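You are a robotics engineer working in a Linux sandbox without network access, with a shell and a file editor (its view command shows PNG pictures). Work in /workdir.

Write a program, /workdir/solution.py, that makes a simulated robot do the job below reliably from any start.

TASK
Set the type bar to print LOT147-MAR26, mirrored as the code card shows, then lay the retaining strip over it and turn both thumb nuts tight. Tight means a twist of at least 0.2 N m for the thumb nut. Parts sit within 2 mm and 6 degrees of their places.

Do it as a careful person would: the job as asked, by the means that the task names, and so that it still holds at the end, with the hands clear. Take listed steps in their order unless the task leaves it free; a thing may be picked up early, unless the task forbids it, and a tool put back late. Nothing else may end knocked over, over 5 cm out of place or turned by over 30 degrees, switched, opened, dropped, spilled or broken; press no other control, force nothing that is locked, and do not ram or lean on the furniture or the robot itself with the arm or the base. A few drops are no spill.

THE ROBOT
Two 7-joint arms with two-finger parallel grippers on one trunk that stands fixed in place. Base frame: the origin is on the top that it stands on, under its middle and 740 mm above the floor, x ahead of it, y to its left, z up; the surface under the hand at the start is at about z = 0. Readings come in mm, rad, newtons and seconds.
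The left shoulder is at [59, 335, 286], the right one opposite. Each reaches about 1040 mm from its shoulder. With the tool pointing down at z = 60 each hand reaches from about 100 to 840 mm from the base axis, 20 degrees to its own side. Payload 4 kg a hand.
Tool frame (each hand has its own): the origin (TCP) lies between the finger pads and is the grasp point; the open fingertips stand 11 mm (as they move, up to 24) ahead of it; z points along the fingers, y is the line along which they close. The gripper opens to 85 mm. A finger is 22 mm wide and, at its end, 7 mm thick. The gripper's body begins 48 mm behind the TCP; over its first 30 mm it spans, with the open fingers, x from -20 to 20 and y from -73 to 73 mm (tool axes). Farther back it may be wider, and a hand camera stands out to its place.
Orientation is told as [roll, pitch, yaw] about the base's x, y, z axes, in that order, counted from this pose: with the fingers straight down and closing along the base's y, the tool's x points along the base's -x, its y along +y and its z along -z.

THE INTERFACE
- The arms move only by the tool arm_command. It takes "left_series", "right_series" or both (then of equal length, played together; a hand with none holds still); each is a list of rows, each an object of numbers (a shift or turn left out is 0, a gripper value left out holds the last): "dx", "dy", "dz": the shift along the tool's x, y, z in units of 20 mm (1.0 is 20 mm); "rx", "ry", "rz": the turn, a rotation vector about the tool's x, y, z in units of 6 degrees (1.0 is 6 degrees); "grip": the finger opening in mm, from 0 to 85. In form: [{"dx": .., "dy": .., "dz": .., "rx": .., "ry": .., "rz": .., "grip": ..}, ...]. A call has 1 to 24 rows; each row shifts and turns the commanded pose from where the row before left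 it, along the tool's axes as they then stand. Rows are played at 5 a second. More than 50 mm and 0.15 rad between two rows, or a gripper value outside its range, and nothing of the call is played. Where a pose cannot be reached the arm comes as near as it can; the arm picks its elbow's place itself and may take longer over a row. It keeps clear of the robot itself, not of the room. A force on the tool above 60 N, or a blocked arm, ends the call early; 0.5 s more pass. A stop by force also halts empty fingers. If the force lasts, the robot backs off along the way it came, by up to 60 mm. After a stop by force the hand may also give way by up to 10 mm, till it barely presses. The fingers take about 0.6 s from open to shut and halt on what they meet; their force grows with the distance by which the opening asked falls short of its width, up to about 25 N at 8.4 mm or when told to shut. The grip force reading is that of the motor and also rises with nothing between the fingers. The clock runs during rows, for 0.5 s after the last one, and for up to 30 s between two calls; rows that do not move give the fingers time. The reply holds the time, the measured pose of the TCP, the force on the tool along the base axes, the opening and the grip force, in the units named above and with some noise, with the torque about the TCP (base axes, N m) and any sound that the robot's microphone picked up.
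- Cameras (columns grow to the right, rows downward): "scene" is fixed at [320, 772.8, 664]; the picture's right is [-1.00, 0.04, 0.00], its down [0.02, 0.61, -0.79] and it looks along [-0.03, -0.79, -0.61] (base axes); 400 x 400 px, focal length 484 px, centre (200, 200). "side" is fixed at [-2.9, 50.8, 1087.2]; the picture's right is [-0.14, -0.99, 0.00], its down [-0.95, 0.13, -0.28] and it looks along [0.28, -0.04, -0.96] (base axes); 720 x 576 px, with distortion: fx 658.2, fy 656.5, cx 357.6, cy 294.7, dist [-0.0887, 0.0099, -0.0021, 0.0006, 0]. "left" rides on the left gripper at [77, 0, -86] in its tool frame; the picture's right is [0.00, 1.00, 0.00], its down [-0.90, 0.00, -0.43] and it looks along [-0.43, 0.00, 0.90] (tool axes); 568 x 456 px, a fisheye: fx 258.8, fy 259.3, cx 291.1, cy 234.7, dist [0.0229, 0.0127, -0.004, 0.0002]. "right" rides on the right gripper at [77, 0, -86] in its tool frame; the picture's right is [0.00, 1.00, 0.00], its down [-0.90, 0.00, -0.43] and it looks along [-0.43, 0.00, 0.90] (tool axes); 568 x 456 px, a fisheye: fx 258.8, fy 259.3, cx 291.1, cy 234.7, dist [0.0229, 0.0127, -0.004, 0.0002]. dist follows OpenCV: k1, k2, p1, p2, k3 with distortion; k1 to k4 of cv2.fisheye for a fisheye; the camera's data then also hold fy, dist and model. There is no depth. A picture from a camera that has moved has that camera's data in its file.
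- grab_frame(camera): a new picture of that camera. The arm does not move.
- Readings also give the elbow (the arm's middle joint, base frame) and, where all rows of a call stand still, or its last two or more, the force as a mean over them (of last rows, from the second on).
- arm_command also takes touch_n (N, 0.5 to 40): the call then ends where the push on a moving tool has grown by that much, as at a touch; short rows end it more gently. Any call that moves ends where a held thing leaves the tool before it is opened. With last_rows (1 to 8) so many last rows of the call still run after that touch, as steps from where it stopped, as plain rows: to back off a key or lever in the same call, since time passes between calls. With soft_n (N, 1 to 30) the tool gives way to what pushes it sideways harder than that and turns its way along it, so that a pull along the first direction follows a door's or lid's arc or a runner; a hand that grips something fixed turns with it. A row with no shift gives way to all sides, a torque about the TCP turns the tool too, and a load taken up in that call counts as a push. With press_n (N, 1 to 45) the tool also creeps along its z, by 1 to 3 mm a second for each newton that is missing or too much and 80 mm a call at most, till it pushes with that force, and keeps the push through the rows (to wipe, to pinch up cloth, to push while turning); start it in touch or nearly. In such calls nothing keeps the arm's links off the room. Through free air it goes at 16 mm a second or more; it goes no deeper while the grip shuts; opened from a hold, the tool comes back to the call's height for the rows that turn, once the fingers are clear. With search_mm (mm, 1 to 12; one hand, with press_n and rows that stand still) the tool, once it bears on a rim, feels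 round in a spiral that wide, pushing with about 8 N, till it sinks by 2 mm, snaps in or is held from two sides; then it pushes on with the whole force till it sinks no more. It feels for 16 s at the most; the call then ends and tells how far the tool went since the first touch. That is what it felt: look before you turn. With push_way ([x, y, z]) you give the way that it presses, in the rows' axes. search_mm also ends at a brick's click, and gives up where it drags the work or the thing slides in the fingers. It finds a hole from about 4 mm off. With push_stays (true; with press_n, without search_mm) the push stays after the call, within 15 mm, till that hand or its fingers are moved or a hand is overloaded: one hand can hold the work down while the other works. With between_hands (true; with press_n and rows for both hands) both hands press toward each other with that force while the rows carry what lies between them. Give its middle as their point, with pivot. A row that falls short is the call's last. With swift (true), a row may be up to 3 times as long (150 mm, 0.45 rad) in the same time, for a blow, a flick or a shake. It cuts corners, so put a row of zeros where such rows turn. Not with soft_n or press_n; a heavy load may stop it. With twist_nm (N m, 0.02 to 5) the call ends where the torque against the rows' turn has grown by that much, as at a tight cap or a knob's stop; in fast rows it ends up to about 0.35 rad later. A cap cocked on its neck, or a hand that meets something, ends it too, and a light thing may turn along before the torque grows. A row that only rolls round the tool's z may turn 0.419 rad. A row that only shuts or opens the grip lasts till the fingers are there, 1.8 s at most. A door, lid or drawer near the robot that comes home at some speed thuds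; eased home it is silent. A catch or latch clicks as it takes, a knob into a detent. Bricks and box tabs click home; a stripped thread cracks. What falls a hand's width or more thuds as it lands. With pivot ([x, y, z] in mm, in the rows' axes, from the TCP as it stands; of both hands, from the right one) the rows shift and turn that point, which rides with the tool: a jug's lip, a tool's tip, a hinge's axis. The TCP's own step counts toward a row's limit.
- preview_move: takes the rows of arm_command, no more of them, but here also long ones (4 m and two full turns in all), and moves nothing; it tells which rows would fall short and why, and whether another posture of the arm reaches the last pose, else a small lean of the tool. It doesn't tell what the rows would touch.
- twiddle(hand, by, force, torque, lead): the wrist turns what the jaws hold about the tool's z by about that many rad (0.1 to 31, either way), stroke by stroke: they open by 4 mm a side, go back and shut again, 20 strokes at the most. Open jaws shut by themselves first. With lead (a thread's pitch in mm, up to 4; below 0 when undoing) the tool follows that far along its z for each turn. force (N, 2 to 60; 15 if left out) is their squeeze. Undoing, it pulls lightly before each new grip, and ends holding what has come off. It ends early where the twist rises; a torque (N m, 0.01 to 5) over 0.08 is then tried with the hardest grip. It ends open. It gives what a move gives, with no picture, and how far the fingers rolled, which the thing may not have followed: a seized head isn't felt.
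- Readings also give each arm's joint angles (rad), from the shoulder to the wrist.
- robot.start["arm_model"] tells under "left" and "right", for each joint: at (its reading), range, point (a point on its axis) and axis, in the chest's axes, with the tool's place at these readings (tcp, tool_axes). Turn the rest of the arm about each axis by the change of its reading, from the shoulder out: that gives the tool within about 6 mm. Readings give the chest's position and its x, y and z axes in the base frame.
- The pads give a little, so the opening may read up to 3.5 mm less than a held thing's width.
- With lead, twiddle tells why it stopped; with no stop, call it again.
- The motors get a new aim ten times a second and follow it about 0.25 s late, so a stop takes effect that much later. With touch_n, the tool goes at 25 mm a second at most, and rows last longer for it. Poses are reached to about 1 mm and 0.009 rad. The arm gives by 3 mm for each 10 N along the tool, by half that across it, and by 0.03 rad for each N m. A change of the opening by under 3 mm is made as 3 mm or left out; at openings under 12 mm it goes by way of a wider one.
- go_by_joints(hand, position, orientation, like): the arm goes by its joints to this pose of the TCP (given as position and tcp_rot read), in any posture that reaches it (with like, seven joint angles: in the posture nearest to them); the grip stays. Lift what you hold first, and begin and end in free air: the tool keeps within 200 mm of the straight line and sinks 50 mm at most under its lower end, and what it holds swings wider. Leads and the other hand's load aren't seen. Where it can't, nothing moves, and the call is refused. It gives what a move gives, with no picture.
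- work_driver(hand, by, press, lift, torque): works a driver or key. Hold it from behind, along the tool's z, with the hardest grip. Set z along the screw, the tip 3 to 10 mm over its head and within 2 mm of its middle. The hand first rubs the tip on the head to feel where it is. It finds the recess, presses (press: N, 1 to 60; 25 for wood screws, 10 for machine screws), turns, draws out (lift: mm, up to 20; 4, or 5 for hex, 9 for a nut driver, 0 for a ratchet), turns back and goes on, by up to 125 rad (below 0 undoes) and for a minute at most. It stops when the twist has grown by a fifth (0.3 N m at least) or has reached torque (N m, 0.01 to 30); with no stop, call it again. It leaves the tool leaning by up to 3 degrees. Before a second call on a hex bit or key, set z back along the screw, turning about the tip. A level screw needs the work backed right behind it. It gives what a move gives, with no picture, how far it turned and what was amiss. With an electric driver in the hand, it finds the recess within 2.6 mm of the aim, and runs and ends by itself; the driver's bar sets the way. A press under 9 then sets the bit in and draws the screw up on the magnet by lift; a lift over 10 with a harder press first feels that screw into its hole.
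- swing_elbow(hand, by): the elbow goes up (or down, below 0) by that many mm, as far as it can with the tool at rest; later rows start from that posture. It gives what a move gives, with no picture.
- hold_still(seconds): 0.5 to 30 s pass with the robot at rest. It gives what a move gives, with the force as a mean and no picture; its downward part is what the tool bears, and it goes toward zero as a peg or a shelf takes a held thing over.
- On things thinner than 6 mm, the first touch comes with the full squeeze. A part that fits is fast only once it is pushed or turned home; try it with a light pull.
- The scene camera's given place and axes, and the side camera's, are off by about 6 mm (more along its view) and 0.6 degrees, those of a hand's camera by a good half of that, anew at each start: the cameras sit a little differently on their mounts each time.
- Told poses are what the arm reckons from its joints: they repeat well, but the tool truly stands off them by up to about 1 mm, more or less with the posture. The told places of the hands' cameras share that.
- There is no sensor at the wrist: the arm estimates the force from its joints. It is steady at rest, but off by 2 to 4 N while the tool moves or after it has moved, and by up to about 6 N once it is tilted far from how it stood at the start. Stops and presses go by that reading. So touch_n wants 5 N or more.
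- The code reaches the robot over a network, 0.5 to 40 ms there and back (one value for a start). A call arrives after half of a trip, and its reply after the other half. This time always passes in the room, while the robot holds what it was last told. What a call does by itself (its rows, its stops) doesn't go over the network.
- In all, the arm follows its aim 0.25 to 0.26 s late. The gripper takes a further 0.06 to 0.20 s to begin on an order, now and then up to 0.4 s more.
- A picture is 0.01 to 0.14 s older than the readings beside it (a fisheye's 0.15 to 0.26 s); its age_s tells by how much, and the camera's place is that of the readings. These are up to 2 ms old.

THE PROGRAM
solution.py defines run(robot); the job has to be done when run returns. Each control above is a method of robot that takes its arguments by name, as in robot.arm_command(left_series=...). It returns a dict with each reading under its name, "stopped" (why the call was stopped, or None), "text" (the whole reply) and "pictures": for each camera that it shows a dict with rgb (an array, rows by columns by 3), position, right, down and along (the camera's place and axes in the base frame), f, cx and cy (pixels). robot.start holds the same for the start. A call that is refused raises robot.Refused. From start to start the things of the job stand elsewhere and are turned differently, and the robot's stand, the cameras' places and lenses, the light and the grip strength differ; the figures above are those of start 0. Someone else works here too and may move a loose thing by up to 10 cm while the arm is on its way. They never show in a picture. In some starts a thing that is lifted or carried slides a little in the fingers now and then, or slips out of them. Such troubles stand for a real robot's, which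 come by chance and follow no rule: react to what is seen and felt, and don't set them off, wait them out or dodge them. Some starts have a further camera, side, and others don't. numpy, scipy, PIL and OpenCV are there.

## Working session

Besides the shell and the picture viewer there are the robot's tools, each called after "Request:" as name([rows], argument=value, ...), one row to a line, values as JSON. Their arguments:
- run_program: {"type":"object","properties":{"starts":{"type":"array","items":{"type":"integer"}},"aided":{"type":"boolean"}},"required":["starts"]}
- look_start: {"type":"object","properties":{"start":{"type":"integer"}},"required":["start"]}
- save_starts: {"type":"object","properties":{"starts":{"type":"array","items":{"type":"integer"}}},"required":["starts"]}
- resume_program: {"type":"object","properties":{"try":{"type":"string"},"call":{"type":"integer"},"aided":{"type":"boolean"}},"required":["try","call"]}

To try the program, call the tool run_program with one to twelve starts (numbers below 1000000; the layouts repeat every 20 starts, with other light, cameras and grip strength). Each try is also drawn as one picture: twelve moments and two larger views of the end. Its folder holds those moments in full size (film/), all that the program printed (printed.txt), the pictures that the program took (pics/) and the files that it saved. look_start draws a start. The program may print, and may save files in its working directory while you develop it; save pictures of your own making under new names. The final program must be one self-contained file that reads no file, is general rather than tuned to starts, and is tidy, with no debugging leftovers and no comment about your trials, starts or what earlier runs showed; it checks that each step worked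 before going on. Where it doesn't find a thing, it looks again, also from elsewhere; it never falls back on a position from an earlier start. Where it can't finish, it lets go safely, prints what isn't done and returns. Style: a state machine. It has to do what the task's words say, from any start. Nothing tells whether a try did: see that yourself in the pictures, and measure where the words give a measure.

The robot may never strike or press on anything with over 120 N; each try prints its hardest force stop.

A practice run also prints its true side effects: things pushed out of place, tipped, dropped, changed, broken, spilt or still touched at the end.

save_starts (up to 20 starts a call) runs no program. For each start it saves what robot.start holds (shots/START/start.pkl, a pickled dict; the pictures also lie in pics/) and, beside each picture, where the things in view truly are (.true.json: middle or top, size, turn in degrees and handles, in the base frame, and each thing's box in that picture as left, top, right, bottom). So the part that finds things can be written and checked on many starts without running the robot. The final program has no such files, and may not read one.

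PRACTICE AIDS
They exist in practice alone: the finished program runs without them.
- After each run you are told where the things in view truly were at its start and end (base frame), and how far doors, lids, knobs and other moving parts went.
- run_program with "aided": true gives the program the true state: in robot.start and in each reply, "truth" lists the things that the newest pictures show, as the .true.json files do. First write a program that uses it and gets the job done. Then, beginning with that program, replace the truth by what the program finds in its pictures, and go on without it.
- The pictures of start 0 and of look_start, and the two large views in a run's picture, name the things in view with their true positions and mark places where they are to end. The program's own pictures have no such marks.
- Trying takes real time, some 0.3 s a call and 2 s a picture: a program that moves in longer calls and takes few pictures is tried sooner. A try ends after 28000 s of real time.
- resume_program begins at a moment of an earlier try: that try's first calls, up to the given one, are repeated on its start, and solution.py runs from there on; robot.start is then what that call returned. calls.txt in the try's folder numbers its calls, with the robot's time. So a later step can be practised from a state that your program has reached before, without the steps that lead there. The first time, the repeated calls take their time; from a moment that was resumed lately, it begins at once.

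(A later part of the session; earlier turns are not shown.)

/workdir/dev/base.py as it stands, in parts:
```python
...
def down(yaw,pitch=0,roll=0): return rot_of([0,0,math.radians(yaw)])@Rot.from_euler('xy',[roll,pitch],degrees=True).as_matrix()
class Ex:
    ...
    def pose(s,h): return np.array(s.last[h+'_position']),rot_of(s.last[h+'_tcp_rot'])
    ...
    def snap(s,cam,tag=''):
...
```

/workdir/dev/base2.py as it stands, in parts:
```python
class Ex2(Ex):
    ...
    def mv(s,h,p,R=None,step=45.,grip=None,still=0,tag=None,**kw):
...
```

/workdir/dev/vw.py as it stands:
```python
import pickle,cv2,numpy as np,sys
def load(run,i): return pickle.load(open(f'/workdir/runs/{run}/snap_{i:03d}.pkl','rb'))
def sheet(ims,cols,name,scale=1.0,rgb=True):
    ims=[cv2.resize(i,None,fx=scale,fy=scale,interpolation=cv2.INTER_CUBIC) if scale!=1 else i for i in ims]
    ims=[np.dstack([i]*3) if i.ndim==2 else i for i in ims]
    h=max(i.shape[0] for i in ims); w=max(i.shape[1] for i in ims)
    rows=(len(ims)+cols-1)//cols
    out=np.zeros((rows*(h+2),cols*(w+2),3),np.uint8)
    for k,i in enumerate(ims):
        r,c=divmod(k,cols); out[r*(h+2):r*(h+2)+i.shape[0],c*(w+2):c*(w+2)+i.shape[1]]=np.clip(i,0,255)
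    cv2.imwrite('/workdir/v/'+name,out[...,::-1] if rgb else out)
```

```bash
cd /workdir; grep -v "^snap" runs/009_start0/printed.txt | grep -v "215.0, 124.0, 51" | cut -c1-200 | head -64
```

```text
closed [472.5, -123.7, 26.6] [-0.002, 0.0, -1.569] F [-1.0, 0.4, -0.6] T [-0.17, -0.09, 0.18] w 25.6 25.3 t 214.9 None {}
lift [472.4, -123.2, 106.2] [-0.002, 0.0, -1.569] F [0.1, 0.0, -0.9] T [-0.08, -0.04, 0.14] w 25.6 25.0 t 216.2 None {}
fine7 [214.2, -123.1, 82.5] [-0.003, 0.0, -0.965] F [-1.1, 1.0, -2.7] T [-0.24, -0.15, 0.01] w 25.6 24.7 t 234.1 None {}
   TRUE thumb nut [214.0, -123.0, 62.0] -47.0 1
down [215.0, -124.0, 74.8] [-0.003, -0.003, -0.967] F [0.1, -0.3, -1.2] T [-0.04, -0.13, 0.11] w 25.6 24.3 t 235.7 stopped in row 5 (right hand): the force on the tool changed by as much as was asked;
   TRUE thumb nut [215.0, -124.0, 54.0] -46.0 0
turn0 [215.4, -124.1, 74.7] -125.3 F [2.8, -0.1, -1.0] T [-0.21, 0.0, 0.15] w 25.6 24.9 t 237.9  []
   TRUE letter l slug [215.0, -94.0, 39.0] -90.0 0
   TRUE thumb nut [215.0, -124.0, 54.0] -116.0 0
back [214.4, -123.0, 75.1] -54.8 F [-1.4, -0.3, 0.2] T [-0.12, -0.2, 0.09] w 25.6 24.4 t 240.7  []
turn1 [215.6, -123.1, 74.9] -125.3 F [1.9, 0.2, 0.8] T [-0.48, -0.13, 0.12] w 25.6 24.7 t 242.5  []
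back [214.7, -123.4, 74.8] -54.4 F [1.8, 0.7, -1.1] T [-0.06, 0.18, 0.11] w 25.9 24.7 t 245.3  []
turn2 [215.7, -123.3, 74.7] -125.1 F [1.9, 0.0, -1.0] T [-0.25, -0.08, 0.08] w 25.9 24.9 t 247.0  []
back [214.5, -123.3, 74.3] -54.3 F [1.2, 2.4, -0.8] T [-0.05, -0.26, 0.02] w 25.9 24.9 t 249.8  []
turn3 [215.6, -123.0, 74.1] -124.3 F [3.4, 1.2, -0.6] T [-0.21, -0.18, 0.02] w 25.9 24.6 t 252.0  []
back [214.7, -123.5, 74.3] -55.4 F [3.2, 1.6, -0.7] T [-0.16, -0.02, 0.16] w 25.9 24.7 t 255.2  []
turn4 [215.5, -123.4, 73.9] -125.3 F [4.2, -1.4, 0.2] T [0.31, -0.23, 0.06] w 25.9 24.8 t 256.9  []
back [214.3, -122.8, 74.5] -55.1 F [1.5, 0.8, 0.1] T [-0.14, -0.05, 0.16] w 25.9 24.8 t 260.1  []
turn5 [215.6, -123.2, 74.2] -124.7 F [4.9, 1.3, -1.1] T [-0.24, 0.14, -0.04] w 25.9 25.0 t 261.9  []
back [214.7, -123.4, 74.2] -55.2 F [1.3, -0.1, 0.5] T [0.04, -0.47, 0.15] w 25.9 24.6 t 265.1  []
turn6 [215.7, -123.1, 74.0] -125.5 F [4.7, 1.0, 0.1] T [-0.12, -0.46, 0.17] w 25.9 24.9 t 267.0  []
   TRUE letter l slug [215.0, -94.0, 39.0] -90.0 0
   TRUE thumb nut [215.0, -124.0, 53.0] -174.0 0
back [214.6, -123.5, 73.1] -54.6 F [3.8, 1.0, -1.0] T [-0.05, -0.37, -0.04] w 25.6 24.7 t 270.6  []
turn7 [215.2, -123.6, 73.3] -124.9 F [6.9, 0.1, 0.3] T [-0.14, 0.06, 0.08] w 25.6 24.3 t 273.2  []
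back [214.5, -123.5, 74.3] -54.7 F [4.1, 1.2, 0.0] T [-0.03, 0.01, 0.07] w 25.6 24.8 t 276.4  []
turn8 [215.4, -123.5, 73.8] -124.6 F [5.6, 2.4, -0.9] T [-0.23, -0.3, 0.06] w 25.6 24.8 t 278.2  []
back [214.6, -123.6, 73.4] -55.2 F [1.7, 2.2, -0.7] T [-0.17, -0.52, 0.18] w 25.6 25.2 t 281.4  []
turn9 [215.5, -123.4, 73.4] -125.4 F [5.8, -0.3, 0.4] T [-0.17, -0.28, 0.07] w 25.6 24.8 t 283.1  []
back [214.3, -122.8, 73.8] -55.0 F [2.7, 2.8, -0.7] T [-0.14, -0.37, 0.04] w 25.6 24.1 t 286.6  []
turn10 [216.3, -123.0, 73.6] -124.7 F [6.7, 1.4, 0.3] T [-0.14, -0.19, 0.14] w 25.6 24.4 t 288.8  []
back [214.1, -122.7, 73.3] -55.2 F [4.8, 3.1, -0.2] T [-0.06, -0.32, 0.14] w 25.6 24.5 t 291.8  []
turn11 [215.8, -123.0, 72.9] -125.2 F [7.0, 2.6, 0.8] T [-0.13, -0.29, 0.08] w 25.6 24.6 t 293.5  []
back [214.2, -122.9, 73.4] -55.0 F [5.8, 4.5, -0.1] T [-0.05, -0.37, 0.15] w 25.6 24.5 t 296.5  []
turn12 [215.7, -122.9, 73.4] -125.0 F [10.8, 2.6, 0.4] T [-0.04, -0.36, 0.19] w 25.6 24.6 t 298.3  []
   TRUE letter l slug [215.0, -94.0, 39.0] -90.0 0
   TRUE thumb nut [215.0, -124.0, 52.0] 157.0 0
back [214.1, -123.2, 73.1] -54.8 F [7.5, 5.7, -0.9] T [-0.08, -0.32, 0.08] w 25.6 24.2 t 301.4  []
turn13 [215.7, -123.4, 72.7] -124.8 F [9.4, 3.6, -1.4] T [-0.04, -0.42, 0.29] w 25.6 25.2 t 303.1  []
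back [214.5, -123.2, 73.3] -54.8 F [9.0, 4.8, -1.2] T [-0.21, -0.27, 0.04] w 25.6 24.8 t 306.3  []
turn14 [215.6, -123.1, 73.0] -125.1 F [10.0, 4.1, -0.8] T [-0.01, -0.25, 0.11] w 25.6 25.2 t 308.1  []
back [214.1, -122.7, 72.9] -54.9 F [7.8, 5.7, 0.0] T [-0.16, -0.43, 0.14] w 25.6 24.7 t 311.1  []
turn15 [215.7, -122.8, 72.8] -125.3 F [12.0, 2.0, 1.1] T [0.23, -0.25, 0.08] w 25.6 24.7 t 312.8  []
back [214.0, -123.0, 72.9] -54.8 F [9.7, 4.7, -0.6] T [-0.17, -0.26, 0.27] w 25.6 24.9 t 316.1  []
turn16 [215.8, -123.3, 72.6] -124.8 F [12.4, 4.6, 0.0] T [-0.16, -0.24, 0.1] w 25.6 24.2 t 317.8  []
back [214.4, -123.3, 72.3] -54.8 F [10.9, 6.2, -0.1] T [-0.1, -0.23, 0.2] w 25.6 25.2 t 321.1  []
turn17 [215.5, -123.5, 71.9] -124.9 F [10.6, 4.7, -1.1] T [0.1, -0.36, 0.08] w 25.6 25.4 t 322.8  []
back [214.5, -123.3, 72.2] -55.0 F [12.1, 5.3, -0.2] T [-0.01, -0.14, 0.1] w 25.6 24.6 t 326.3  []
turn18 [215.4, -123.8, 72.1] -125.0 F [12.3, 2.9, 0.7] T [-0.08, -0.36, 0.01] w 25.6 24.8 t 328.1  []
   TRUE letter l slug [215.0, -94.0, 39.0] -90.0 0
   TRUE thumb nut [215.0, -124.0, 51.0] -3.0 0
back [214.5, -123.3, 71.4] -55.1 F [12.0, 3.6, -0.8] T [-0.07, -0.33, 0.08] w 25.6 25.0 t 331.4  []
turn19 [215.4, -123.5, 71.2] -125.3 F [11.6, 2.3, -0.4] T [0.0, -0.42, 0.2] w 25.6 25.0 t 333.5  []
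back [214.2, -123.0, 72.2] -54.8 F [9.4, 6.4, 0.7] T [-0.01, -0.36, 0.1] w 25.6 24.7 t 336.6  []
turn20 [215.6, -123.5, 72.3] -124.9 F [13.6, 3.5, -0.3] T [-0.1, -0.37, 0.11] w 25.6 24.7 t 338.4  []
back [214.2, -122.9, 71.8] -54.8 F [11.1, 6.2, -0.4] T [-0.11, -0.28, 0.17] w 25.6 24.3 t 341.6  []
turn21 [215.8, -122.8, 71.5] -124.7 F [15.3, 3.4, -0.6] T [0.06, -0.21, 0.18] w 25.6 24.7 t 343.4  []
back [214.2, -122.9, 71.7] -55.2 F [13.4, 5.8, -0.7] T [-0.1, -0.18, 0.15] w 25.6 24.9 t 346.4  []
turn22 [215.5, -123.3, 71.6] -125.1 F [14.9, 3.2, 1.0] T [0.03, -0.22, 0.21] w 25.6 24.4 t 348.2  []
back [214.5, -123.2, 72.0] -55.5 F [12.5, 7.4, -1.1] T [-0.22, -0.53, -0.01] w 25.6 24.6 t 351.0  []
turn23 [215.4, -123.5, 71.5] -125.1 F [14.2, 3.3, 1.0] T [0.13, -0.17, 0.06] w 25.6 24.7 t 352.8  []
back [214.6, -124.0, 71.3] -55.4 F [14.8, 3.9, 1.1] T [0.08, -0.54, -0.13] w 25.6 24.6 t 355.4  []
turn24 [214.8, -124.0, 71.2] -81.6 F [-0.7, 0.1, 0.2] T [-0.13, -0.25, 0.05] w 25.6 24.6 t 356.7 stopped in row 4 (right hand): the torque grew by the amount asked; th []
   TRUE letter l slug [215.0, -94.0, 39.0] -90.0 0
```

```bash
cd /workdir; grep -v "^snap" runs/009_start0/printed.txt | grep -v "215.0, 124.0, 51" | cut -c1-200 | sed -n 63,80p; cd dev; python -c "
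from vw import *
ims=[load('009_start0',i)['rgb'][150:400,170:420] for i in (1,2,3,4,5,6,9,16)]
sheet(ims,4,'a.png',1.6)
"; tail -2 ../runs/009_start0/calls.txt
```

```text
turn24 [214.8, -124.0, 71.2] -81.6 F [-0.7, 0.1, 0.2] T [-0.13, -0.25, 0.05] w 25.6 24.6 t 356.7 stopped in row 4 (right hand): the torque grew by the amount asked; th []
   TRUE letter l slug [215.0, -94.0, 39.0] -90.0 0
   TRUE thumb nut [215.0, -124.0, 51.0] -92.0 0
back [214.7, -123.7, 71.1] -54.8 F [-2.6, -0.4, 1.1] T [0.04, -0.14, 0.15] w 25.6 24.5 t 358.9  []
creep [214.7, -123.7, 71.1] -58.9 F [-2.8, 1.4, 0.3] T [-0.19, 0.06, 0.08] w 25.6 25.2 t 360.0  []
creep [214.9, -123.8, 71.1] -63.0 F [-3.4, 1.2, 0.8] T [-0.07, 0.02, 0.08] w 25.6 24.9 t 361.1  []
   TRUE thumb nut [215.0, -124.0, 51.0] -99.0 0
creep [214.8, -123.8, 71.0] -67.0 F [-3.1, 0.4, 1.1] T [0.11, 0.06, 0.13] w 25.6 25.2 t 362.3  []
creep [214.8, -123.8, 71.0] -71.1 F [-1.3, 0.0, 0.1] T [-0.05, -0.27, 0.13] w 25.6 24.8 t 363.5  []
   TRUE thumb nut [215.0, -124.0, 51.0] -107.0 0
creep [214.8, -123.8, 71.0] -74.9 F [-0.8, 0.6, 1.1] T [-0.22, -0.15, 0.15] w 25.6 24.4 t 364.6  []
creep [214.9, -123.8, 71.0] -79.0 F [0.8, -0.3, -0.4] T [0.04, -0.01, 0.17] w 25.6 24.5 t 365.8  []
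   TRUE thumb nut [215.0, -124.0, 51.0] -114.0 0
back [215.1, -124.4, 71.3] -54.8 F [-1.8, -0.1, 0.4] T [-0.38, 0.07, 0.06] w 25.6 25.1 t 368.0  []
creep [215.0, -124.3, 71.3] -59.0 F [-0.4, -2.9, 0.7] T [-0.15, -0.09, 0.07] w 25.6 24.9 t 369.1  []
creep [215.0, -124.3, 71.3] -63.0 F [0.0, -3.5, -0.2] T [0.05, -0.19, 0.03] w 25.6 24.8 t 370.2  []
   TRUE thumb nut [215.0, -124.0, 51.0] -122.0 0
creep [215.1, -124.3, 71.2] -66.9 F [-3.7, -2.3, 0.7] T [-0.03, -0.34, 0.05] w 25.6 24.7 t 371.4  []
227 385.8 s arm_command
228 385.8 s grab_frame
```

View /workdir/v/a.png

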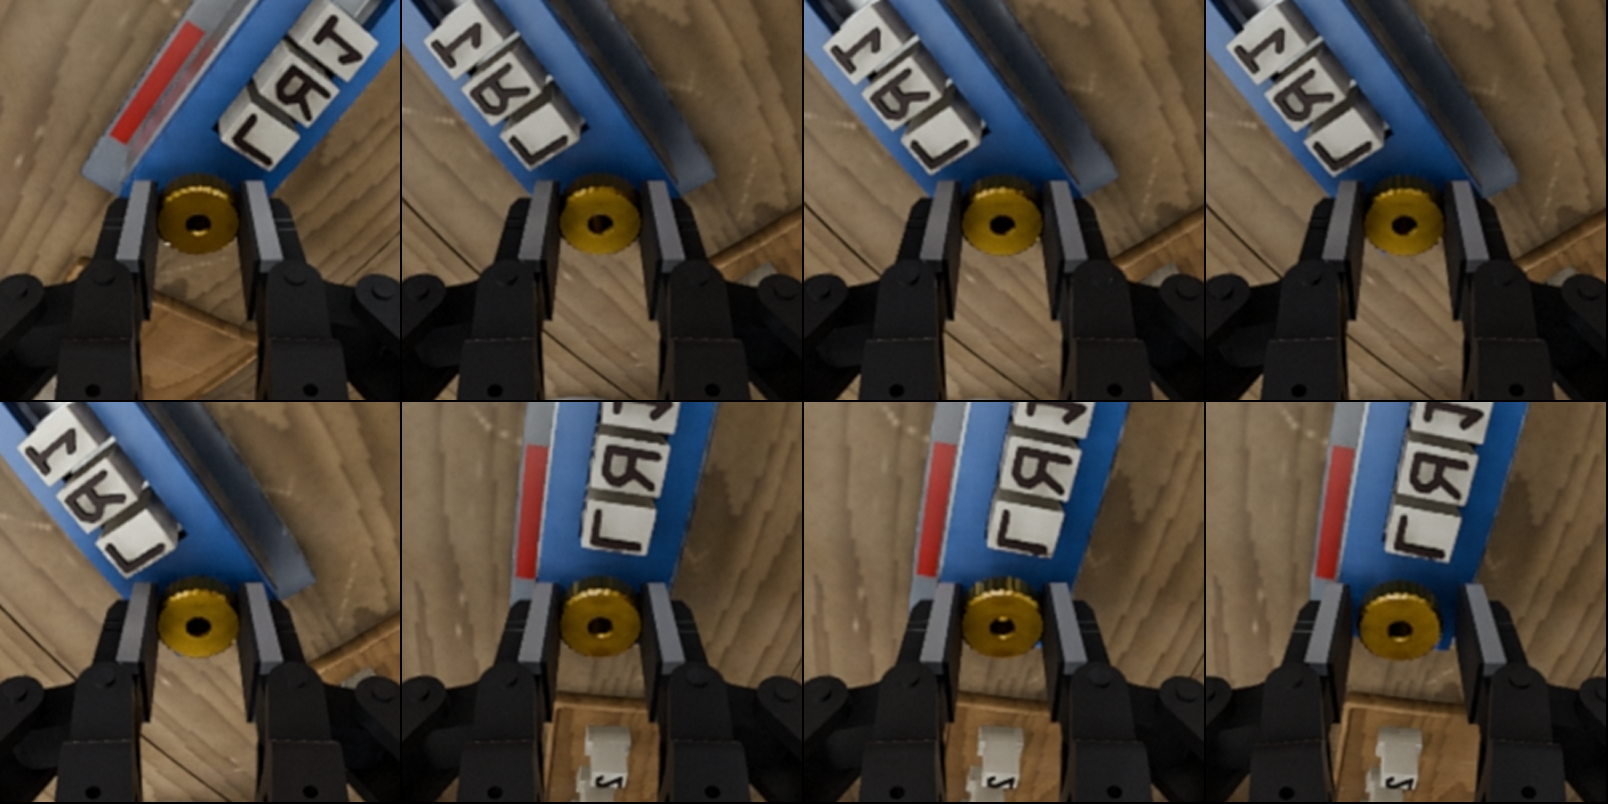

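```bash
cd /workdir; cat > dev/ex7.py <<'EOF'
def run(robot):
    e=Ex2(robot); h='right'
    def tn(tag,names=('nut',)):
        r=e.snap(h,tag)
        for t in r['truth']:
            if any(n in t['name'] for n in names) and t['centre'][1]<0: print('   TRUE',t['name'],t['centre'],t['yaw'],t['tilt'])
    def cmd(rows,tag=None,**kw):
        e.last=robot.arm_command(right_series=rows,**kw)
        L=e.last
        if tag: print(tag,L[h+'_position'],round(math.degrees(L[h+'_tcp_rot'][2]),1),'F',L[h+'_ft_force'],'T',L[h+'_ft_torque'],'w',L[h+'_gripper_width'],L[h+'_grasp_force'],'t',L['time'],(L['stopped'] or '')[:170],[(k,L[k]) for k in L if not k.startswith(('left_','right_','chest','text','time','stopped','pictures','truth'))])
    e.last=robot.hold_still(seconds=0.5); e.cmd[h]=e.pose(h)
    e.mv(h,[215.1,-123.7,70.5],down(-55),still=2,tag='start')
    cmd([dict(grip=0.)],'shut')
    for i in range(20):
        if i<11:
            cmd([dict(rz=70/6/5)]*5,'turn%d'%i)
        else:
            for k in range(5):
                cmd([dict(rz=14/6)],'  part%d'%i)
                if i>=12 and i<17: tn('p')
        tn('t')
        cmd([dict(grip=33.)]+[dict(rz=-70/6/3,dz=0.19/20/3*(i<13))]*3+[dict(grip=0.)],'back')
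    cmd([dict(grip=33.)],'open'); tn('end',('nut','letter l'))
EOF
cat dev/base.py dev/base2.py dev/ex7.py > solution.py
```

```text
(no output)
```

Request:
resume_program(try="009_start0", call=228, aided=true)

```text
start 0: the program ran to its end; ended at 508 s after 126 calls; force stops 0; side effects: none; picture: runs/010_start0/film.png
truly, at the start (base frame, mm): letter l slug middle [297.0, -284.0, 21.0], turned -86.0 degrees; letter o slug middle [239.0, -285.0, 21.0], turned -93.0 degrees; letter t slug middle [299.0, 251.0, 21.0], turned 84.0 degrees; figure one slug middle [351.0, 200.0, 21.0], turned -96.0 degrees; figure four slug middle [240.0, -373.0, 21.0], turned -91.0 degrees; figure seven slug middle [305.0, 295.0, 21.0], turned -101.0 degrees; dash slug middle [368.0, 331.0, 21.0], turned -92.0 degrees; letter m slug middle [356.0, 244.0, 21.0], turned -101.0 degrees; letter a slug middle [310.0, 339.0, 21.0], turned -94.0 degrees; letter r slug middle [296.0, -240.0, 21.0], turned 96.0 degrees; figure two slug middle [238.0, -241.0, 21.0], turned 94.0 degrees; figure six slug middle [362.0, 288.0, 21.0], turned -94.0 degrees; retaining strip middle [395.0, 0.0, 16.0], turned -90.0 degrees; thumb nut middle [304.0, 24.0, 6.0], turned 51.0 degrees; thumb nut middle [473.0, -123.0, 6.0], turned -83.0 degrees; code card middle [605.0, 205.0, 133.0], turned -80.0 degrees
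truly, at the end (base frame, mm): letter l slug middle [215.0, -94.0, 39.0], turned -90.0 degrees; letter o slug middle [239.0, -285.0, 21.0], turned -93.0 degrees; letter t slug middle [299.0, 251.0, 21.0], turned 84.0 degrees; figure one slug middle [215.0, -60.0, 39.0], turned -89.0 degrees; figure four slug middle [240.0, -373.0, 21.0], turned -91.0 degrees; figure seven slug middle [305.0, 295.0, 21.0], turned -101.0 degrees; dash slug middle [368.0, 331.0, 21.0], turned -92.0 degrees; letter m slug middle [356.0, 244.0, 21.0], turned -101.0 degrees; letter a slug middle [310.0, 339.0, 21.0], turned -94.0 degrees; letter r slug middle [215.0, -76.0, 39.0], turned 90.0 degrees; figure two slug middle [238.0, -241.0, 21.0], turned 94.0 degrees; figure six slug middle [362.0, 288.0, 21.0], turned -94.0 degrees; retaining strip middle [216.0, -1.0, 38.0], turned -90.0 degrees; thumb nut middle [215.0, 124.0, 51.0], turned 59.0 degrees; thumb nut middle [215.0, -124.0, 48.0], turned -69.0 degrees; type tray middle [268.0, -307.0, 5.0], turned -89.0 degrees
 [5.76, -3.491])]
  part18 [214.9, -124.0, 66.2] -69.1 F [0.8, 0.9, 0.4] T [-0.21, 0.04, 0.34] w 25.9 25.0 t 493.5  [("right joints allow a turn about the tool's z of", [5.411, -3.665])]
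  part18 [215.0, -123.7, 66.2] -83.1 F [1.0, 0.2, 0.5] T [-0.12, 0.08, 0.52] w 25.6 25.1 t 494.4  [("right joints allow a turn about the tool's z of", [5.236, -3.84])]
  part18 [215.2, -123.4, 66.2] -97.1 F [-0.6, 0.9, 0.7] T [-0.01, -0.19, 0.24] w 25.6 24.8 t 495.1  [("right joints allow a turn about the tool's z of", [5.061, -4.189])]
  part18 [215.1, -124.0, 66.2] -111.1 F [-0.8, 1.0, 0.7] T [-0.05, -0.19, 0.34] w 25.9 24.3 t 495.8  [("right joints allow a turn about the tool's z of", [4.712, -4.363])]
  part18 [215.2, -124.1, 66.2] -125.2 F [0.4, -0.2, 1.2] T [-0.15, -0.08, 0.26] w 25.2 24.7 t 496.6  [("right joints allow a turn about the tool's z of", [4.538, -4.538])]
snap 43 right t rt 1.6 None
   TRUE thumb nut [215.0, -124.0, 48.0] -69.0 0
back [214.8, -124.0, 66.4] -55.3 F [-2.3, -1.3, 0.0] T [0.11, -0.1, 0.1] w 25.6 24.8 t 499.5  [("right joints allow a turn about the tool's z of", [5.76, -3.491])]
  part19 [214.7, -123.5, 66.2] -69.2 F [-0.5, 1.2, 0.3] T [-0.19, -0.1, 0.22] w 25.9 24.9 t 500.3  [("right joints allow a turn about the tool's z of", [5.411, -3.665])]
  part19 [215.0, -123.6, 66.2] -83.2 F [-1.0, 0.8, 0.2] T [-0.06, -0.23, 0.17] w 25.6 24.7 t 501.2  [("right joints allow a turn about the tool's z of", [5.236, -3.84])]
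  part19 [215.1, -123.7, 66.2] -97.4 F [-1.1, 0.2, 0.2] T [0.04, -0.26, 0.26] w 25.6 25.1 t 502.1  [("right joints allow a turn about the tool's z of", [5.061, -4.189])]
  part19 [215.4, -123.4, 66.2] -111.1 F [-0.5, 2.0, 0.3] T [0.07, -0.11, 0.37] w 25.9 24.8 t 502.8  [("right joints allow a turn about the tool's z of", [4.712, -4.363])]
  part19 [215.3, -124.0, 66.2] -125.3 F [-1.2, -0.7, 1.1] T [-0.02, -0.24, 0.2] w 25.2 25.0 t 503.5  [("right joints allow a turn about the tool's z of", [4.538, -4.538])]
snap 44 right t rt 1.6 None
   TRUE thumb nut [215.0, -124.0, 48.0] -69.0 0
back [214.8, -124.0, 66.3] -55.2 F [-0.7, 0.2, 0.3] T [-0.12, -0.23, 0.13] w 25.6 25.1 t 506.7  [("right joints allow a turn about the tool's z of", [5.76, -3.491])]
open [214.9, -124.1, 66.3] -55.2 F [-2.1, 0.2, -1.5] T [-0.12, -0.34, 0.15] w 33.1 0.2 t 507.8  [("right joints allow a turn about the tool's z of", [5.76, -3.491])]
snap 45 right end rt 1.5 None
   TRUE letter l slug [215.0, -94.0, 39.0] -90.0 0
   TRUE thumb nut [215.0, -124.0, 48.0] -69.0 0
```

```bash
cd /workdir; grep -v "^snap" runs/010_start0/printed.txt | sed 's/thumb nut//; s/ w / /' | cut -c1-150 | grep -v "^back" | sed -n 1,110p
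```

```text
start [215.3, -123.8, 69.9] [0.002, 0.005, -0.96] F [-1.2, -0.1, 0.6] T [0.07, -0.24, 0.07] 32.8 0.1 t 388.4 None {}
shut [215.0, -124.1, 70.0] -55.0 F [-1.7, -0.6, 1.4] T [-0.08, -0.19, 0.12] 25.6 24.9 t 389.3  [("right joints allow a turn about the tool's z of", [5
turn0 [215.1, -124.1, 69.8] -125.5 F [-1.9, -0.9, 0.8] T [0.14, -0.17, 0.08] 25.6 24.4 t 390.9  [("right joints allow a turn about the tool's z of", [
   TRUE  [215.0, -124.0, 51.0] 131.0 0
turn1 [215.1, -124.0, 69.2] -125.4 F [-0.4, -0.1, -0.3] T [-0.03, -0.28, 0.1] 25.6 24.5 t 395.4  [("right joints allow a turn about the tool's z of", 
   TRUE  [215.0, -124.0, 51.0] 61.0 0
turn2 [215.3, -123.6, 68.9] -125.4 F [1.8, 0.0, -0.9] T [-0.15, 0.29, 0.03] 25.6 24.9 t 400.4  [("right joints allow a turn about the tool's z of", [4
   TRUE  [215.0, -124.0, 50.0] -8.0 0
turn3 [215.3, -123.8, 68.5] -125.5 F [-0.2, 1.2, -0.4] T [-0.02, -0.03, 0.16] 25.6 24.6 t 404.6  [("right joints allow a turn about the tool's z of", 
   TRUE  [215.0, -124.0, 50.0] -74.0 0
turn4 [215.5, -123.5, 67.9] -125.4 F [-1.7, 3.7, 0.0] T [0.03, -0.33, 0.16] 25.6 25.0 t 409.7  [("right joints allow a turn about the tool's z of", [4
   TRUE  [215.0, -124.0, 50.0] -140.0 0
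turn5 [215.4, -123.5, 66.6] -125.3 F [0.8, 2.0, -1.9] T [-0.17, -0.05, 0.13] 25.2 25.0 t 414.2  [("right joints allow a turn about the tool's z of", [
   TRUE  [215.0, -124.0, 50.0] 156.0 0
turn6 [215.3, -123.8, 66.6] -125.1 F [0.4, 0.3, -3.5] T [0.01, -0.01, 0.07] 25.6 24.8 t 419.4  [("right joints allow a turn about the tool's z of", [4
   TRUE  [215.0, -124.0, 50.0] 87.0 0
turn7 [215.7, -123.4, 66.9] -125.5 F [-1.4, 4.9, 1.5] T [-0.32, -0.34, 0.11] 25.6 25.1 t 425.3  [("right joints allow a turn about the tool's z of", [
   TRUE  [215.0, -124.0, 49.0] 22.0 0
turn8 [215.3, -124.2, 66.3] -125.2 F [-1.9, 1.8, -2.6] T [-0.24, -0.34, 0.0] 25.6 25.2 t 430.6  [("right joints allow a turn about the tool's z of", [
   TRUE  [215.0, -124.0, 49.0] -48.0 0
turn9 [215.2, -123.8, 67.0] -125.5 F [-0.5, 0.8, -0.2] T [-0.18, -0.2, 0.05] 25.6 25.0 t 435.1  [("right joints allow a turn about the tool's z of", [
   TRUE  [215.0, -124.0, 49.0] -113.0 0
turn10 [215.7, -123.6, 66.5] -125.3 F [0.8, -0.4, 0.4] T [-0.12, 0.04, 0.16] 25.6 24.8 t 440.1  [("right joints allow a turn about the tool's z of", [
   TRUE  [215.0, -124.0, 49.0] 177.0 0
  part11 [215.1, -123.9, 66.0] -69.3 F [-1.1, 0.7, 1.1] T [-0.34, -0.15, 0.09] 25.6 24.7 t 443.8  [("right joints allow a turn about the tool's z of",
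  part11 [215.2, -123.7, 66.0] -83.2 F [-1.7, 1.1, -0.3] T [-0.19, -0.34, 0.12] 25.6 24.9 t 444.6  [("right joints allow a turn about the tool's z of"
  part11 [215.3, -123.7, 66.0] -97.5 F [0.3, 0.4, 0.3] T [-0.06, 0.05, -0.03] 25.6 25.1 t 446.1  [("right joints allow a turn about the tool's z of", 
  part11 [215.4, -123.7, 66.0] -111.3 F [0.0, 1.5, -0.6] T [-0.18, 0.02, 0.16] 25.6 25.2 t 446.8  [("right joints allow a turn about the tool's z of",
  part11 [215.6, -123.7, 66.0] -125.3 F [-0.3, 1.3, 0.4] T [-0.19, -0.18, 0.01] 25.6 24.6 t 447.6  [("right joints allow a turn about the tool's z of"
   TRUE  [215.0, -124.0, 49.0] 110.0 0
  part12 [214.9, -123.6, 66.7] -69.3 F [2.1, 0.9, 1.4] T [-0.1, 0.11, 0.15] 25.6 25.0 t 452.2  [("right joints allow a turn about the tool's z of", [5
   TRUE  [215.0, -124.0, 49.0] 97.0 0
  part12 [215.2, -123.5, 66.4] -83.5 F [-1.3, 1.3, 0.1] T [-0.22, -0.29, 0.08] 25.6 24.6 t 453.0  [("right joints allow a turn about the tool's z of",
   TRUE  [215.0, -124.0, 49.0] 83.0 0
  part12 [215.3, -123.5, 66.4] -97.5 F [-0.3, 0.8, -1.4] T [-0.09, -0.12, 0.22] 25.6 24.6 t 453.8  [("right joints allow a turn about the tool's z of"
   TRUE  [215.0, -124.0, 49.0] 69.0 0
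  part12 [215.5, -123.5, 66.3] -111.4 F [-0.5, 0.2, -0.8] T [-0.03, -0.17, -0.04] 25.6 25.1 t 454.6  [("right joints allow a turn about the tool's z o
   TRUE  [215.0, -124.0, 49.0] 55.0 0
  part12 [215.6, -123.5, 66.3] -125.4 F [0.9, 0.2, 0.8] T [-0.08, -0.03, 0.09] 25.6 24.4 t 455.5  [("right joints allow a turn about the tool's z of",
   TRUE  [215.0, -124.0, 49.0] 41.0 0
   TRUE  [215.0, -124.0, 49.0] 41.0 0
  part13 [215.0, -123.9, 66.4] -69.5 F [-0.4, 1.6, 0.7] T [-0.29, -0.23, 0.15] 25.6 24.5 t 459.0  [("right joints allow a turn about the tool's z of",
   TRUE  [215.0, -124.0, 49.0] 28.0 0
  part13 [215.0, -123.8, 66.4] -83.3 F [-0.5, 0.3, 0.3] T [0.01, -0.06, -0.03] 25.6 24.9 t 459.8  [("right joints allow a turn about the tool's z of",
   TRUE  [215.0, -124.0, 48.0] 15.0 0
  part13 [215.1, -123.7, 66.4] -97.2 F [-1.7, 1.3, -0.4] T [-0.19, -0.3, -0.04] 25.6 24.9 t 460.6  [("right joints allow a turn about the tool's z of"
   TRUE  [215.0, -124.0, 48.0] 2.0 0
  part13 [215.1, -123.7, 66.4] -111.3 F [0.4, -0.3, 0.5] T [-0.18, -0.02, 0.13] 25.6 24.5 t 461.4  [("right joints allow a turn about the tool's z of"
   TRUE  [215.0, -124.0, 48.0] -12.0 0
  part13 [215.2, -123.7, 66.4] -125.4 F [1.1, -0.3, -0.5] T [-0.02, 0.02, 0.02] 25.6 24.7 t 462.1  [("right joints allow a turn about the tool's z of"
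   TRUE  [215.0, -124.0, 48.0] -26.0 0
   TRUE  [215.0, -124.0, 48.0] -26.0 0
  part14 [214.7, -123.4, 66.3] -69.5 F [-1.4, 0.8, 0.0] T [-0.04, -0.37, 0.2] 25.6 25.4 t 466.0  [("right joints allow a turn about the tool's z of", 
   TRUE  [215.0, -124.0, 48.0] -40.0 0
  part14 [214.8, -123.2, 66.3] -83.1 F [0.6, 1.2, -1.2] T [-0.06, -0.07, 0.19] 25.6 24.4 t 466.8  [("right joints allow a turn about the tool's z of",
   TRUE  [215.0, -124.0, 48.0] -53.0 0
  part14 [215.0, -123.6, 66.3] -96.8 F [-1.2, 2.6, 0.7] T [-0.07, -0.28, 0.26] 25.6 24.6 t 467.6  [("right joints allow a turn about the tool's z of",
   TRUE  [215.0, -124.0, 48.0] -61.0 0
  part14 [215.1, -123.5, 66.3] -111.2 F [0.1, 2.0, -0.5] T [-0.17, -0.19, 0.11] 25.9 25.2 t 468.4  [("right joints allow a turn about the tool's z of"
   TRUE  [215.0, -124.0, 48.0] -63.0 0
  part14 [215.0, -123.9, 66.3] -125.2 F [-1.5, 0.0, 0.9] T [-0.15, -0.31, 0.23] 25.6 25.0 t 469.3  [("right joints allow a turn about the tool's z of"
   TRUE  [215.0, -124.0, 48.0] -64.0 0
   TRUE  [215.0, -124.0, 48.0] -64.0 0
  part15 [214.6, -123.1, 66.3] -69.1 F [-1.2, 1.2, 0.2] T [-0.03, -0.15, 0.22] 25.6 25.0 t 472.9  [("right joints allow a turn about the tool's z of",
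   TRUE  [215.0, -124.0, 48.0] -64.0 0
  part15 [214.9, -123.7, 66.3] -83.2 F [-0.1, 0.7, 1.8] T [-0.08, -0.24, 0.24] 25.9 24.8 t 473.7  [("right joints allow a turn about the tool's z of",
   TRUE  [215.0, -124.0, 48.0] -65.0 0
  part15 [215.0, -123.2, 66.3] -97.2 F [0.7, 0.9, -2.0] T [-0.09, -0.08, 0.22] 25.6 25.1 t 474.4  [("right joints allow a turn about the tool's z of",
   TRUE  [215.0, -124.0, 48.0] -65.0 0
  part15 [215.1, -123.5, 66.3] -110.9 F [0.1, -0.2, 0.0] T [0.03, -0.21, 0.18] 25.9 24.4 t 475.2  [("right joints allow a turn about the tool's z of",
   TRUE  [215.0, -124.0, 48.0] -66.0 0
  part15 [215.1, -123.8, 66.3] -125.1 F [0.6, 0.3, -0.5] T [-0.11, -0.06, 0.3] 25.6 24.8 t 476.1  [("right joints allow a turn about the tool's z of",
   TRUE  [215.0, -124.0, 48.0] -66.0 0
   TRUE  [215.0, -124.0, 48.0] -66.0 0
  part16 [214.7, -123.3, 66.3] -69.2 F [-1.1, 1.2, -0.7] T [-0.12, -0.13, 0.23] 25.9 24.7 t 479.9  [("right joints allow a turn about the tool's z of"
   TRUE  [215.0, -124.0, 48.0] -66.0 0
  part16 [214.9, -123.6, 66.3] -83.1 F [-1.1, 1.5, 0.6] T [-0.23, -0.11, 0.17] 25.6 24.8 t 480.6  [("right joints allow a turn about the tool's z of",
   TRUE  [215.0, -124.0, 48.0] -66.0 0
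  part16 [215.0, -123.3, 66.3] -97.2 F [-1.0, 1.3, -0.8] T [-0.04, -0.37, 0.22] 25.6 25.0 t 481.4  [("right joints allow a turn about the tool's z of"
   TRUE  [215.0, -124.0, 48.0] -66.0 0
  part16 [215.2, -123.4, 66.3] -111.2 F [0.0, 1.9, -0.6] T [0.08, -0.15, 0.26] 25.9 24.5 t 482.2  [("right joints allow a turn about the tool's z of",
   TRUE  [215.0, -124.0, 48.0] -67.0 0
  part16 [215.0, -123.9, 66.3] -125.0 F [-0.6, 0.1, 1.1] T [-0.09, -0.18, 0.16] 25.6 24.9 t 483.0  [("right joints allow a turn about the tool's z of"
   TRUE  [215.0, -124.0, 48.0] -67.0 0
   TRUE  [215.0, -124.0, 48.0] -67.0 0
  part17 [214.7, -123.4, 66.3] -69.1 F [-1.2, 2.3, -0.3] T [-0.21, -0.24, 0.08] 25.9 24.9 t 487.0  [("right joints allow a turn about the tool's z of"
  part17 [214.9, -123.4, 66.3] -83.0 F [-1.4, 0.9, 0.4] T [-0.08, -0.19, 0.29] 25.6 24.5 t 487.7  [("right joints allow a turn about the tool's z of",
  part17 [215.0, -123.6, 66.3] -97.1 F [-1.5, 1.5, -0.8] T [-0.11, -0.41, 0.18] 25.6 24.3 t 488.4  [("right joints allow a turn about the tool's z of"
  part17 [215.0, -123.7, 66.3] -111.0 F [-1.2, 2.0, 0.9] T [-0.18, -0.13, 0.27] 25.9 24.4 t 489.2  [("right joints allow a turn about the tool's z of"
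  part17 [215.5, -123.6, 66.1] -125.2 F [0.2, 0.6, -0.9] T [0.04, -0.17, 0.05] 25.6 24.7 t 490.0  [("right joints allow a turn about the tool's z of",
   TRUE  [215.0, -124.0, 48.0] -68.0 0
  part18 [214.9, -124.0, 66.2] -69.1 F [0.8, 0.9, 0.4] T [-0.21, 0.04, 0.34] 25.9 25.0 t 493.5  [("right joints allow a turn about the tool's z of", [
  part18 [215.0, -123.7, 66.2] -83.1 F [1.0, 0.2, 0.5] T [-0.12, 0.08, 0.52] 25.6 25.1 t 494.4  [("right joints allow a turn about the tool's z of", [
  part18 [215.2, -123.4, 66.2] -97.1 F [-0.6, 0.9, 0.7] T [-0.01, -0.19, 0.24] 25.6 24.8 t 495.1  [("right joints allow a turn about the tool's z of",
  part18 [215.1, -124.0, 66.2] -111.1 F [-0.8, 1.0, 0.7] T [-0.05, -0.19, 0.34] 25.9 24.3 t 495.8  [("right joints allow a turn about the tool's z of"
  part18 [215.2, -124.1, 66.2] -125.2 F [0.4, -0.2, 1.2] T [-0.15, -0.08, 0.26] 25.2 24.7 t 496.6  [("right joints allow a turn about the tool's z of"
   TRUE  [215.0, -124.0, 48.0] -69.0 0
  part19 [214.7, -123.5, 66.2] -69.2 F [-0.5, 1.2, 0.3] T [-0.19, -0.1, 0.22] 25.9 24.9 t 500.3  [("right joints allow a turn about the tool's z of", 
  part19 [215.0, -123.6, 66.2] -83.2 F [-1.0, 0.8, 0.2] T [-0.06, -0.23, 0.17] 25.6 24.7 t 501.2  [("right joints allow a turn about the tool's z of",
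  part19 [215.1, -123.7, 66.2] -97.4 F [-1.1, 0.2, 0.2] T [0.04, -0.26, 0.26] 25.6 25.1 t 502.1  [("right joints allow a turn about the tool's z of", 
  part19 [215.4, -123.4, 66.2] -111.1 F [-0.5, 2.0, 0.3] T [0.07, -0.11, 0.37] 25.9 24.8 t 502.8  [("right joints allow a turn about the tool's z of",
  part19 [215.3, -124.0, 66.2] -125.3 F [-1.2, -0.7, 1.1] T [-0.02, -0.24, 0.2] 25.2 25.0 t 503.5  [("right joints allow a turn about the tool's z of"
   TRUE  [215.0, -124.0, 48.0] -69.0 0
open [214.9, -124.1, 66.3] -55.2 F [-2.1, 0.2, -1.5] T [-0.12, -0.34, 0.15] 33.1 0.2 t 507.8  [("right joints allow a turn about the tool's z of", [5.
   TRUE letter l slug [215.0, -94.0, 39.0] -90.0 0
   TRUE  [215.0, -124.0, 48.0] -69.0 0
```

```bash
cd /workdir; tail -1 runs/010_start0/calls.txt; cat > dev/ex8.py <<'EOF'
def run(robot):
    e=Ex2(robot); h='right'
    def tn(tag,names=('nut','letter l')):
        r=e.snap(h,tag)
        for t in r['truth']:
            if any(n in t['name'] for n in names) and t['centre'][1]<0: print('   TRUE',t['name'],t['centre'],t['yaw'],t['tilt'])
    def show(tag):
        L=e.last
        print(tag,L[h+'_position'],round(math.degrees(L[h+'_tcp_rot'][2]),1),'T',L[h+'_ft_torque'],'w',L[h+'_gripper_width'],L[h+'_grasp_force'],'t',L['time'],(L['stopped'] or '')[:270],[(k,L[k]) for k in L if not k.startswith(('left','right','chest','text','time','stopped','pictures','truth'))])
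    e.last=robot.hold_still(seconds=0.5); e.cmd[h]=e.pose(h)
    for tq in (0.2,0.25,0.3,0.4,0.6,1.0):
        e.cmd[h]=e.pose(h)
        e.mv(h,[215.0,-123.8,67.2],down(-58),still=2,grip=33); show('start')
        e.last=robot.twiddle(hand=h,by=1.0,force=60,torque=tq,lead=1.0); show('tw%.2f'%tq); tn('tw')
EOF
cat dev/base.py dev/base2.py dev/ex8.py > solution.py
```

```text
354 507.9 s grab_frame
```

Request:
resume_program(try="010_start0", call=354, aided=true)

```text
start 0: the program ran to its end; ended at 573 s after 19 calls; force stops 0; side effects: none; picture: runs/011_start0/film.png
truly, at the start (base frame, mm): letter l slug middle [297.0, -284.0, 21.0], turned -86.0 degrees; letter o slug middle [239.0, -285.0, 21.0], turned -93.0 degrees; letter t slug middle [299.0, 251.0, 21.0], turned 84.0 degrees; figure one slug middle [351.0, 200.0, 21.0], turned -96.0 degrees; figure four slug middle [240.0, -373.0, 21.0], turned -91.0 degrees; figure seven slug middle [305.0, 295.0, 21.0], turned -101.0 degrees; dash slug middle [368.0, 331.0, 21.0], turned -92.0 degrees; letter m slug middle [356.0, 244.0, 21.0], turned -101.0 degrees; letter a slug middle [310.0, 339.0, 21.0], turned -94.0 degrees; letter r slug middle [296.0, -240.0, 21.0], turned 96.0 degrees; figure two slug middle [238.0, -241.0, 21.0], turned 94.0 degrees; figure six slug middle [362.0, 288.0, 21.0], turned -94.0 degrees; retaining strip middle [395.0, 0.0, 16.0], turned -90.0 degrees; thumb nut middle [304.0, 24.0, 6.0], turned 51.0 degrees; thumb nut middle [473.0, -123.0, 6.0], turned -83.0 degrees; code card middle [605.0, 205.0, 133.0], turned -80.0 degrees
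truly, at the end (base frame, mm): letter l slug middle [215.0, -94.0, 39.0], turned -90.0 degrees; letter o slug middle [239.0, -285.0, 21.0], turned -93.0 degrees; letter t slug middle [299.0, 251.0, 21.0], turned 84.0 degrees; figure one slug middle [215.0, -60.0, 39.0], turned -89.0 degrees; figure four slug middle [240.0, -373.0, 21.0], turned -91.0 degrees; figure seven slug middle [305.0, 295.0, 21.0], turned -101.0 degrees; dash slug middle [368.0, 331.0, 21.0], turned -92.0 degrees; letter m slug middle [356.0, 244.0, 21.0], turned -101.0 degrees; letter a slug middle [310.0, 339.0, 21.0], turned -94.0 degrees; letter r slug middle [215.0, -76.0, 39.0], turned 90.0 degrees; figure two slug middle [238.0, -241.0, 21.0], turned 94.0 degrees; figure six slug middle [362.0, 288.0, 21.0], turned -94.0 degrees; retaining strip middle [216.0, -1.0, 38.0], turned -90.0 degrees; thumb nut middle [215.0, 124.0, 51.0], turned 59.0 degrees; thumb nut middle [215.0, -124.0, 48.0], turned -71.0 degrees; type tray middle [268.0, -307.0, 5.0], turned -89.0 degrees
start [215.8, -123.7, 67.2] -58.1 T [-0.04, -0.15, 0.09] w 33.1 0.0 t 510.1  []
tw0.20 [215.1, -123.9, 66.8] -63.1 T [0.24, -0.22, -0.01] w 38.9 0.1 t 522.5 the twist at the wrist rose to the torque asked for [('fingers rolled', 0.035), ('strokes', 2)]
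snap 0 right tw rt 1.6 None
   TRUE letter l slug [215.0, -94.0, 39.0] -90.0 0
   TRUE thumb nut [215.0, -124.0, 48.0] -69.0 0
start [215.0, -123.8, 66.9] -57.8 T [-0.13, -0.12, 0.1] w 32.8 0.1 t 523.7  []
tw0.25 [215.0, -123.8, 66.3] -62.0 T [-0.21, -0.12, 0.24] w 38.9 0.1 t 536.5 the twist at the wrist rose to the torque asked for [('fingers rolled', 0.035), ('strokes', 2)]
snap 1 right tw rt 1.8 None
   TRUE letter l slug [215.0, -94.0, 39.0] -90.0 0
   TRUE thumb nut [215.0, -124.0, 48.0] -69.0 0
start [215.0, -124.0, 67.4] -58.5 T [-0.11, -0.08, 0.14] w 32.8 0.0 t 537.7  []
tw0.30 [215.6, -123.5, 67.3] -115.3 T [-0.2, 0.02, -0.01] w 38.9 0.1 t 544.6  [('fingers rolled', 0.995), ('strokes', 1)]
snap 2 right tw rt 1.7 None
   TRUE letter l slug [215.0, -94.0, 39.0] -90.0 0
   TRUE thumb nut [215.0, -124.0, 48.0] -70.0 0
start [214.4, -123.4, 67.2] -58.3 T [-0.17, -0.03, 0.18] w 32.8 0.1 t 547.2  []
tw0.40 [214.8, -123.6, 67.0] -115.4 T [-0.21, -0.02, 0.16] w 38.9 0.1 t 554.8  [('fingers rolled', 0.995), ('strokes', 1)]
snap 3 right tw rt 1.5 None
   TRUE letter l slug [215.0, -94.0, 39.0] -90.0 0
   TRUE thumb nut [215.0, -124.0, 48.0] -70.0 0
start [214.7, -124.1, 67.6] -58.5 T [-0.02, -0.36, -0.02] w 32.8 0.1 t 557.3  []
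tw0.60 [215.3, -123.6, 67.1] -115.5 T [-0.33, -0.08, 0.18] w 38.9 0.1 t 563.7  [('fingers rolled', 0.995), ('strokes', 1)]
snap 4 right tw rt 1.6 None
   TRUE letter l slug [215.0, -94.0, 39.0] -90.0 0
   TRUE thumb nut [215.0, -124.0, 48.0] -70.0 0
start [215.2, -124.1, 67.2] -57.9 T [-0.37, -0.05, 0.1] w 32.8 0.1 t 566.3  []
tw1.00 [215.8, -123.0, 67.2] -115.4 T [-0.08, -0.21, 0.11] w 38.9 0.0 t 572.6  [('fingers rolled', 0.995), ('strokes', 1)]
snap 5 right tw rt 1.6 None
   TRUE letter l slug [215.0, -94.0, 39.0] -90.0 0
   TRUE thumb nut [215.0, -124.0, 48.0] -71.0 0
```

```bash
cd /workdir; grep -v "^snap" runs/011_start0/printed.txt | cut -c1-420
```

```text
start [215.8, -123.7, 67.2] -58.1 T [-0.04, -0.15, 0.09] w 33.1 0.0 t 510.1  []
tw0.20 [215.1, -123.9, 66.8] -63.1 T [0.24, -0.22, -0.01] w 38.9 0.1 t 522.5 the twist at the wrist rose to the torque asked for [('fingers rolled', 0.035), ('strokes', 2)]
   TRUE letter l slug [215.0, -94.0, 39.0] -90.0 0
   TRUE thumb nut [215.0, -124.0, 48.0] -69.0 0
start [215.0, -123.8, 66.9] -57.8 T [-0.13, -0.12, 0.1] w 32.8 0.1 t 523.7  []
tw0.25 [215.0, -123.8, 66.3] -62.0 T [-0.21, -0.12, 0.24] w 38.9 0.1 t 536.5 the twist at the wrist rose to the torque asked for [('fingers rolled', 0.035), ('strokes', 2)]
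   TRUE letter l slug [215.0, -94.0, 39.0] -90.0 0
   TRUE thumb nut [215.0, -124.0, 48.0] -69.0 0
start [215.0, -124.0, 67.4] -58.5 T [-0.11, -0.08, 0.14] w 32.8 0.0 t 537.7  []
tw0.30 [215.6, -123.5, 67.3] -115.3 T [-0.2, 0.02, -0.01] w 38.9 0.1 t 544.6  [('fingers rolled', 0.995), ('strokes', 1)]
   TRUE letter l slug [215.0, -94.0, 39.0] -90.0 0
   TRUE thumb nut [215.0, -124.0, 48.0] -70.0 0
start [214.4, -123.4, 67.2] -58.3 T [-0.17, -0.03, 0.18] w 32.8 0.1 t 547.2  []
tw0.40 [214.8, -123.6, 67.0] -115.4 T [-0.21, -0.02, 0.16] w 38.9 0.1 t 554.8  [('fingers rolled', 0.995), ('strokes', 1)]
   TRUE letter l slug [215.0, -94.0, 39.0] -90.0 0
   TRUE thumb nut [215.0, -124.0, 48.0] -70.0 0
start [214.7, -124.1, 67.6] -58.5 T [-0.02, -0.36, -0.02] w 32.8 0.1 t 557.3  []
tw0.60 [215.3, -123.6, 67.1] -115.5 T [-0.33, -0.08, 0.18] w 38.9 0.1 t 563.7  [('fingers rolled', 0.995), ('strokes', 1)]
   TRUE letter l slug [215.0, -94.0, 39.0] -90.0 0
   TRUE thumb nut [215.0, -124.0, 48.0] -70.0 0
start [215.2, -124.1, 67.2] -57.9 T [-0.37, -0.05, 0.1] w 32.8 0.1 t 566.3  []
tw1.00 [215.8, -123.0, 67.2] -115.4 T [-0.08, -0.21, 0.11] w 38.9 0.0 t 572.6  [('fingers rolled', 0.995), ('strokes', 1)]
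   TRUE letter l slug [215.0, -94.0, 39.0] -90.0 0
   TRUE thumb nut [215.0, -124.0, 48.0] -71.0 0
```

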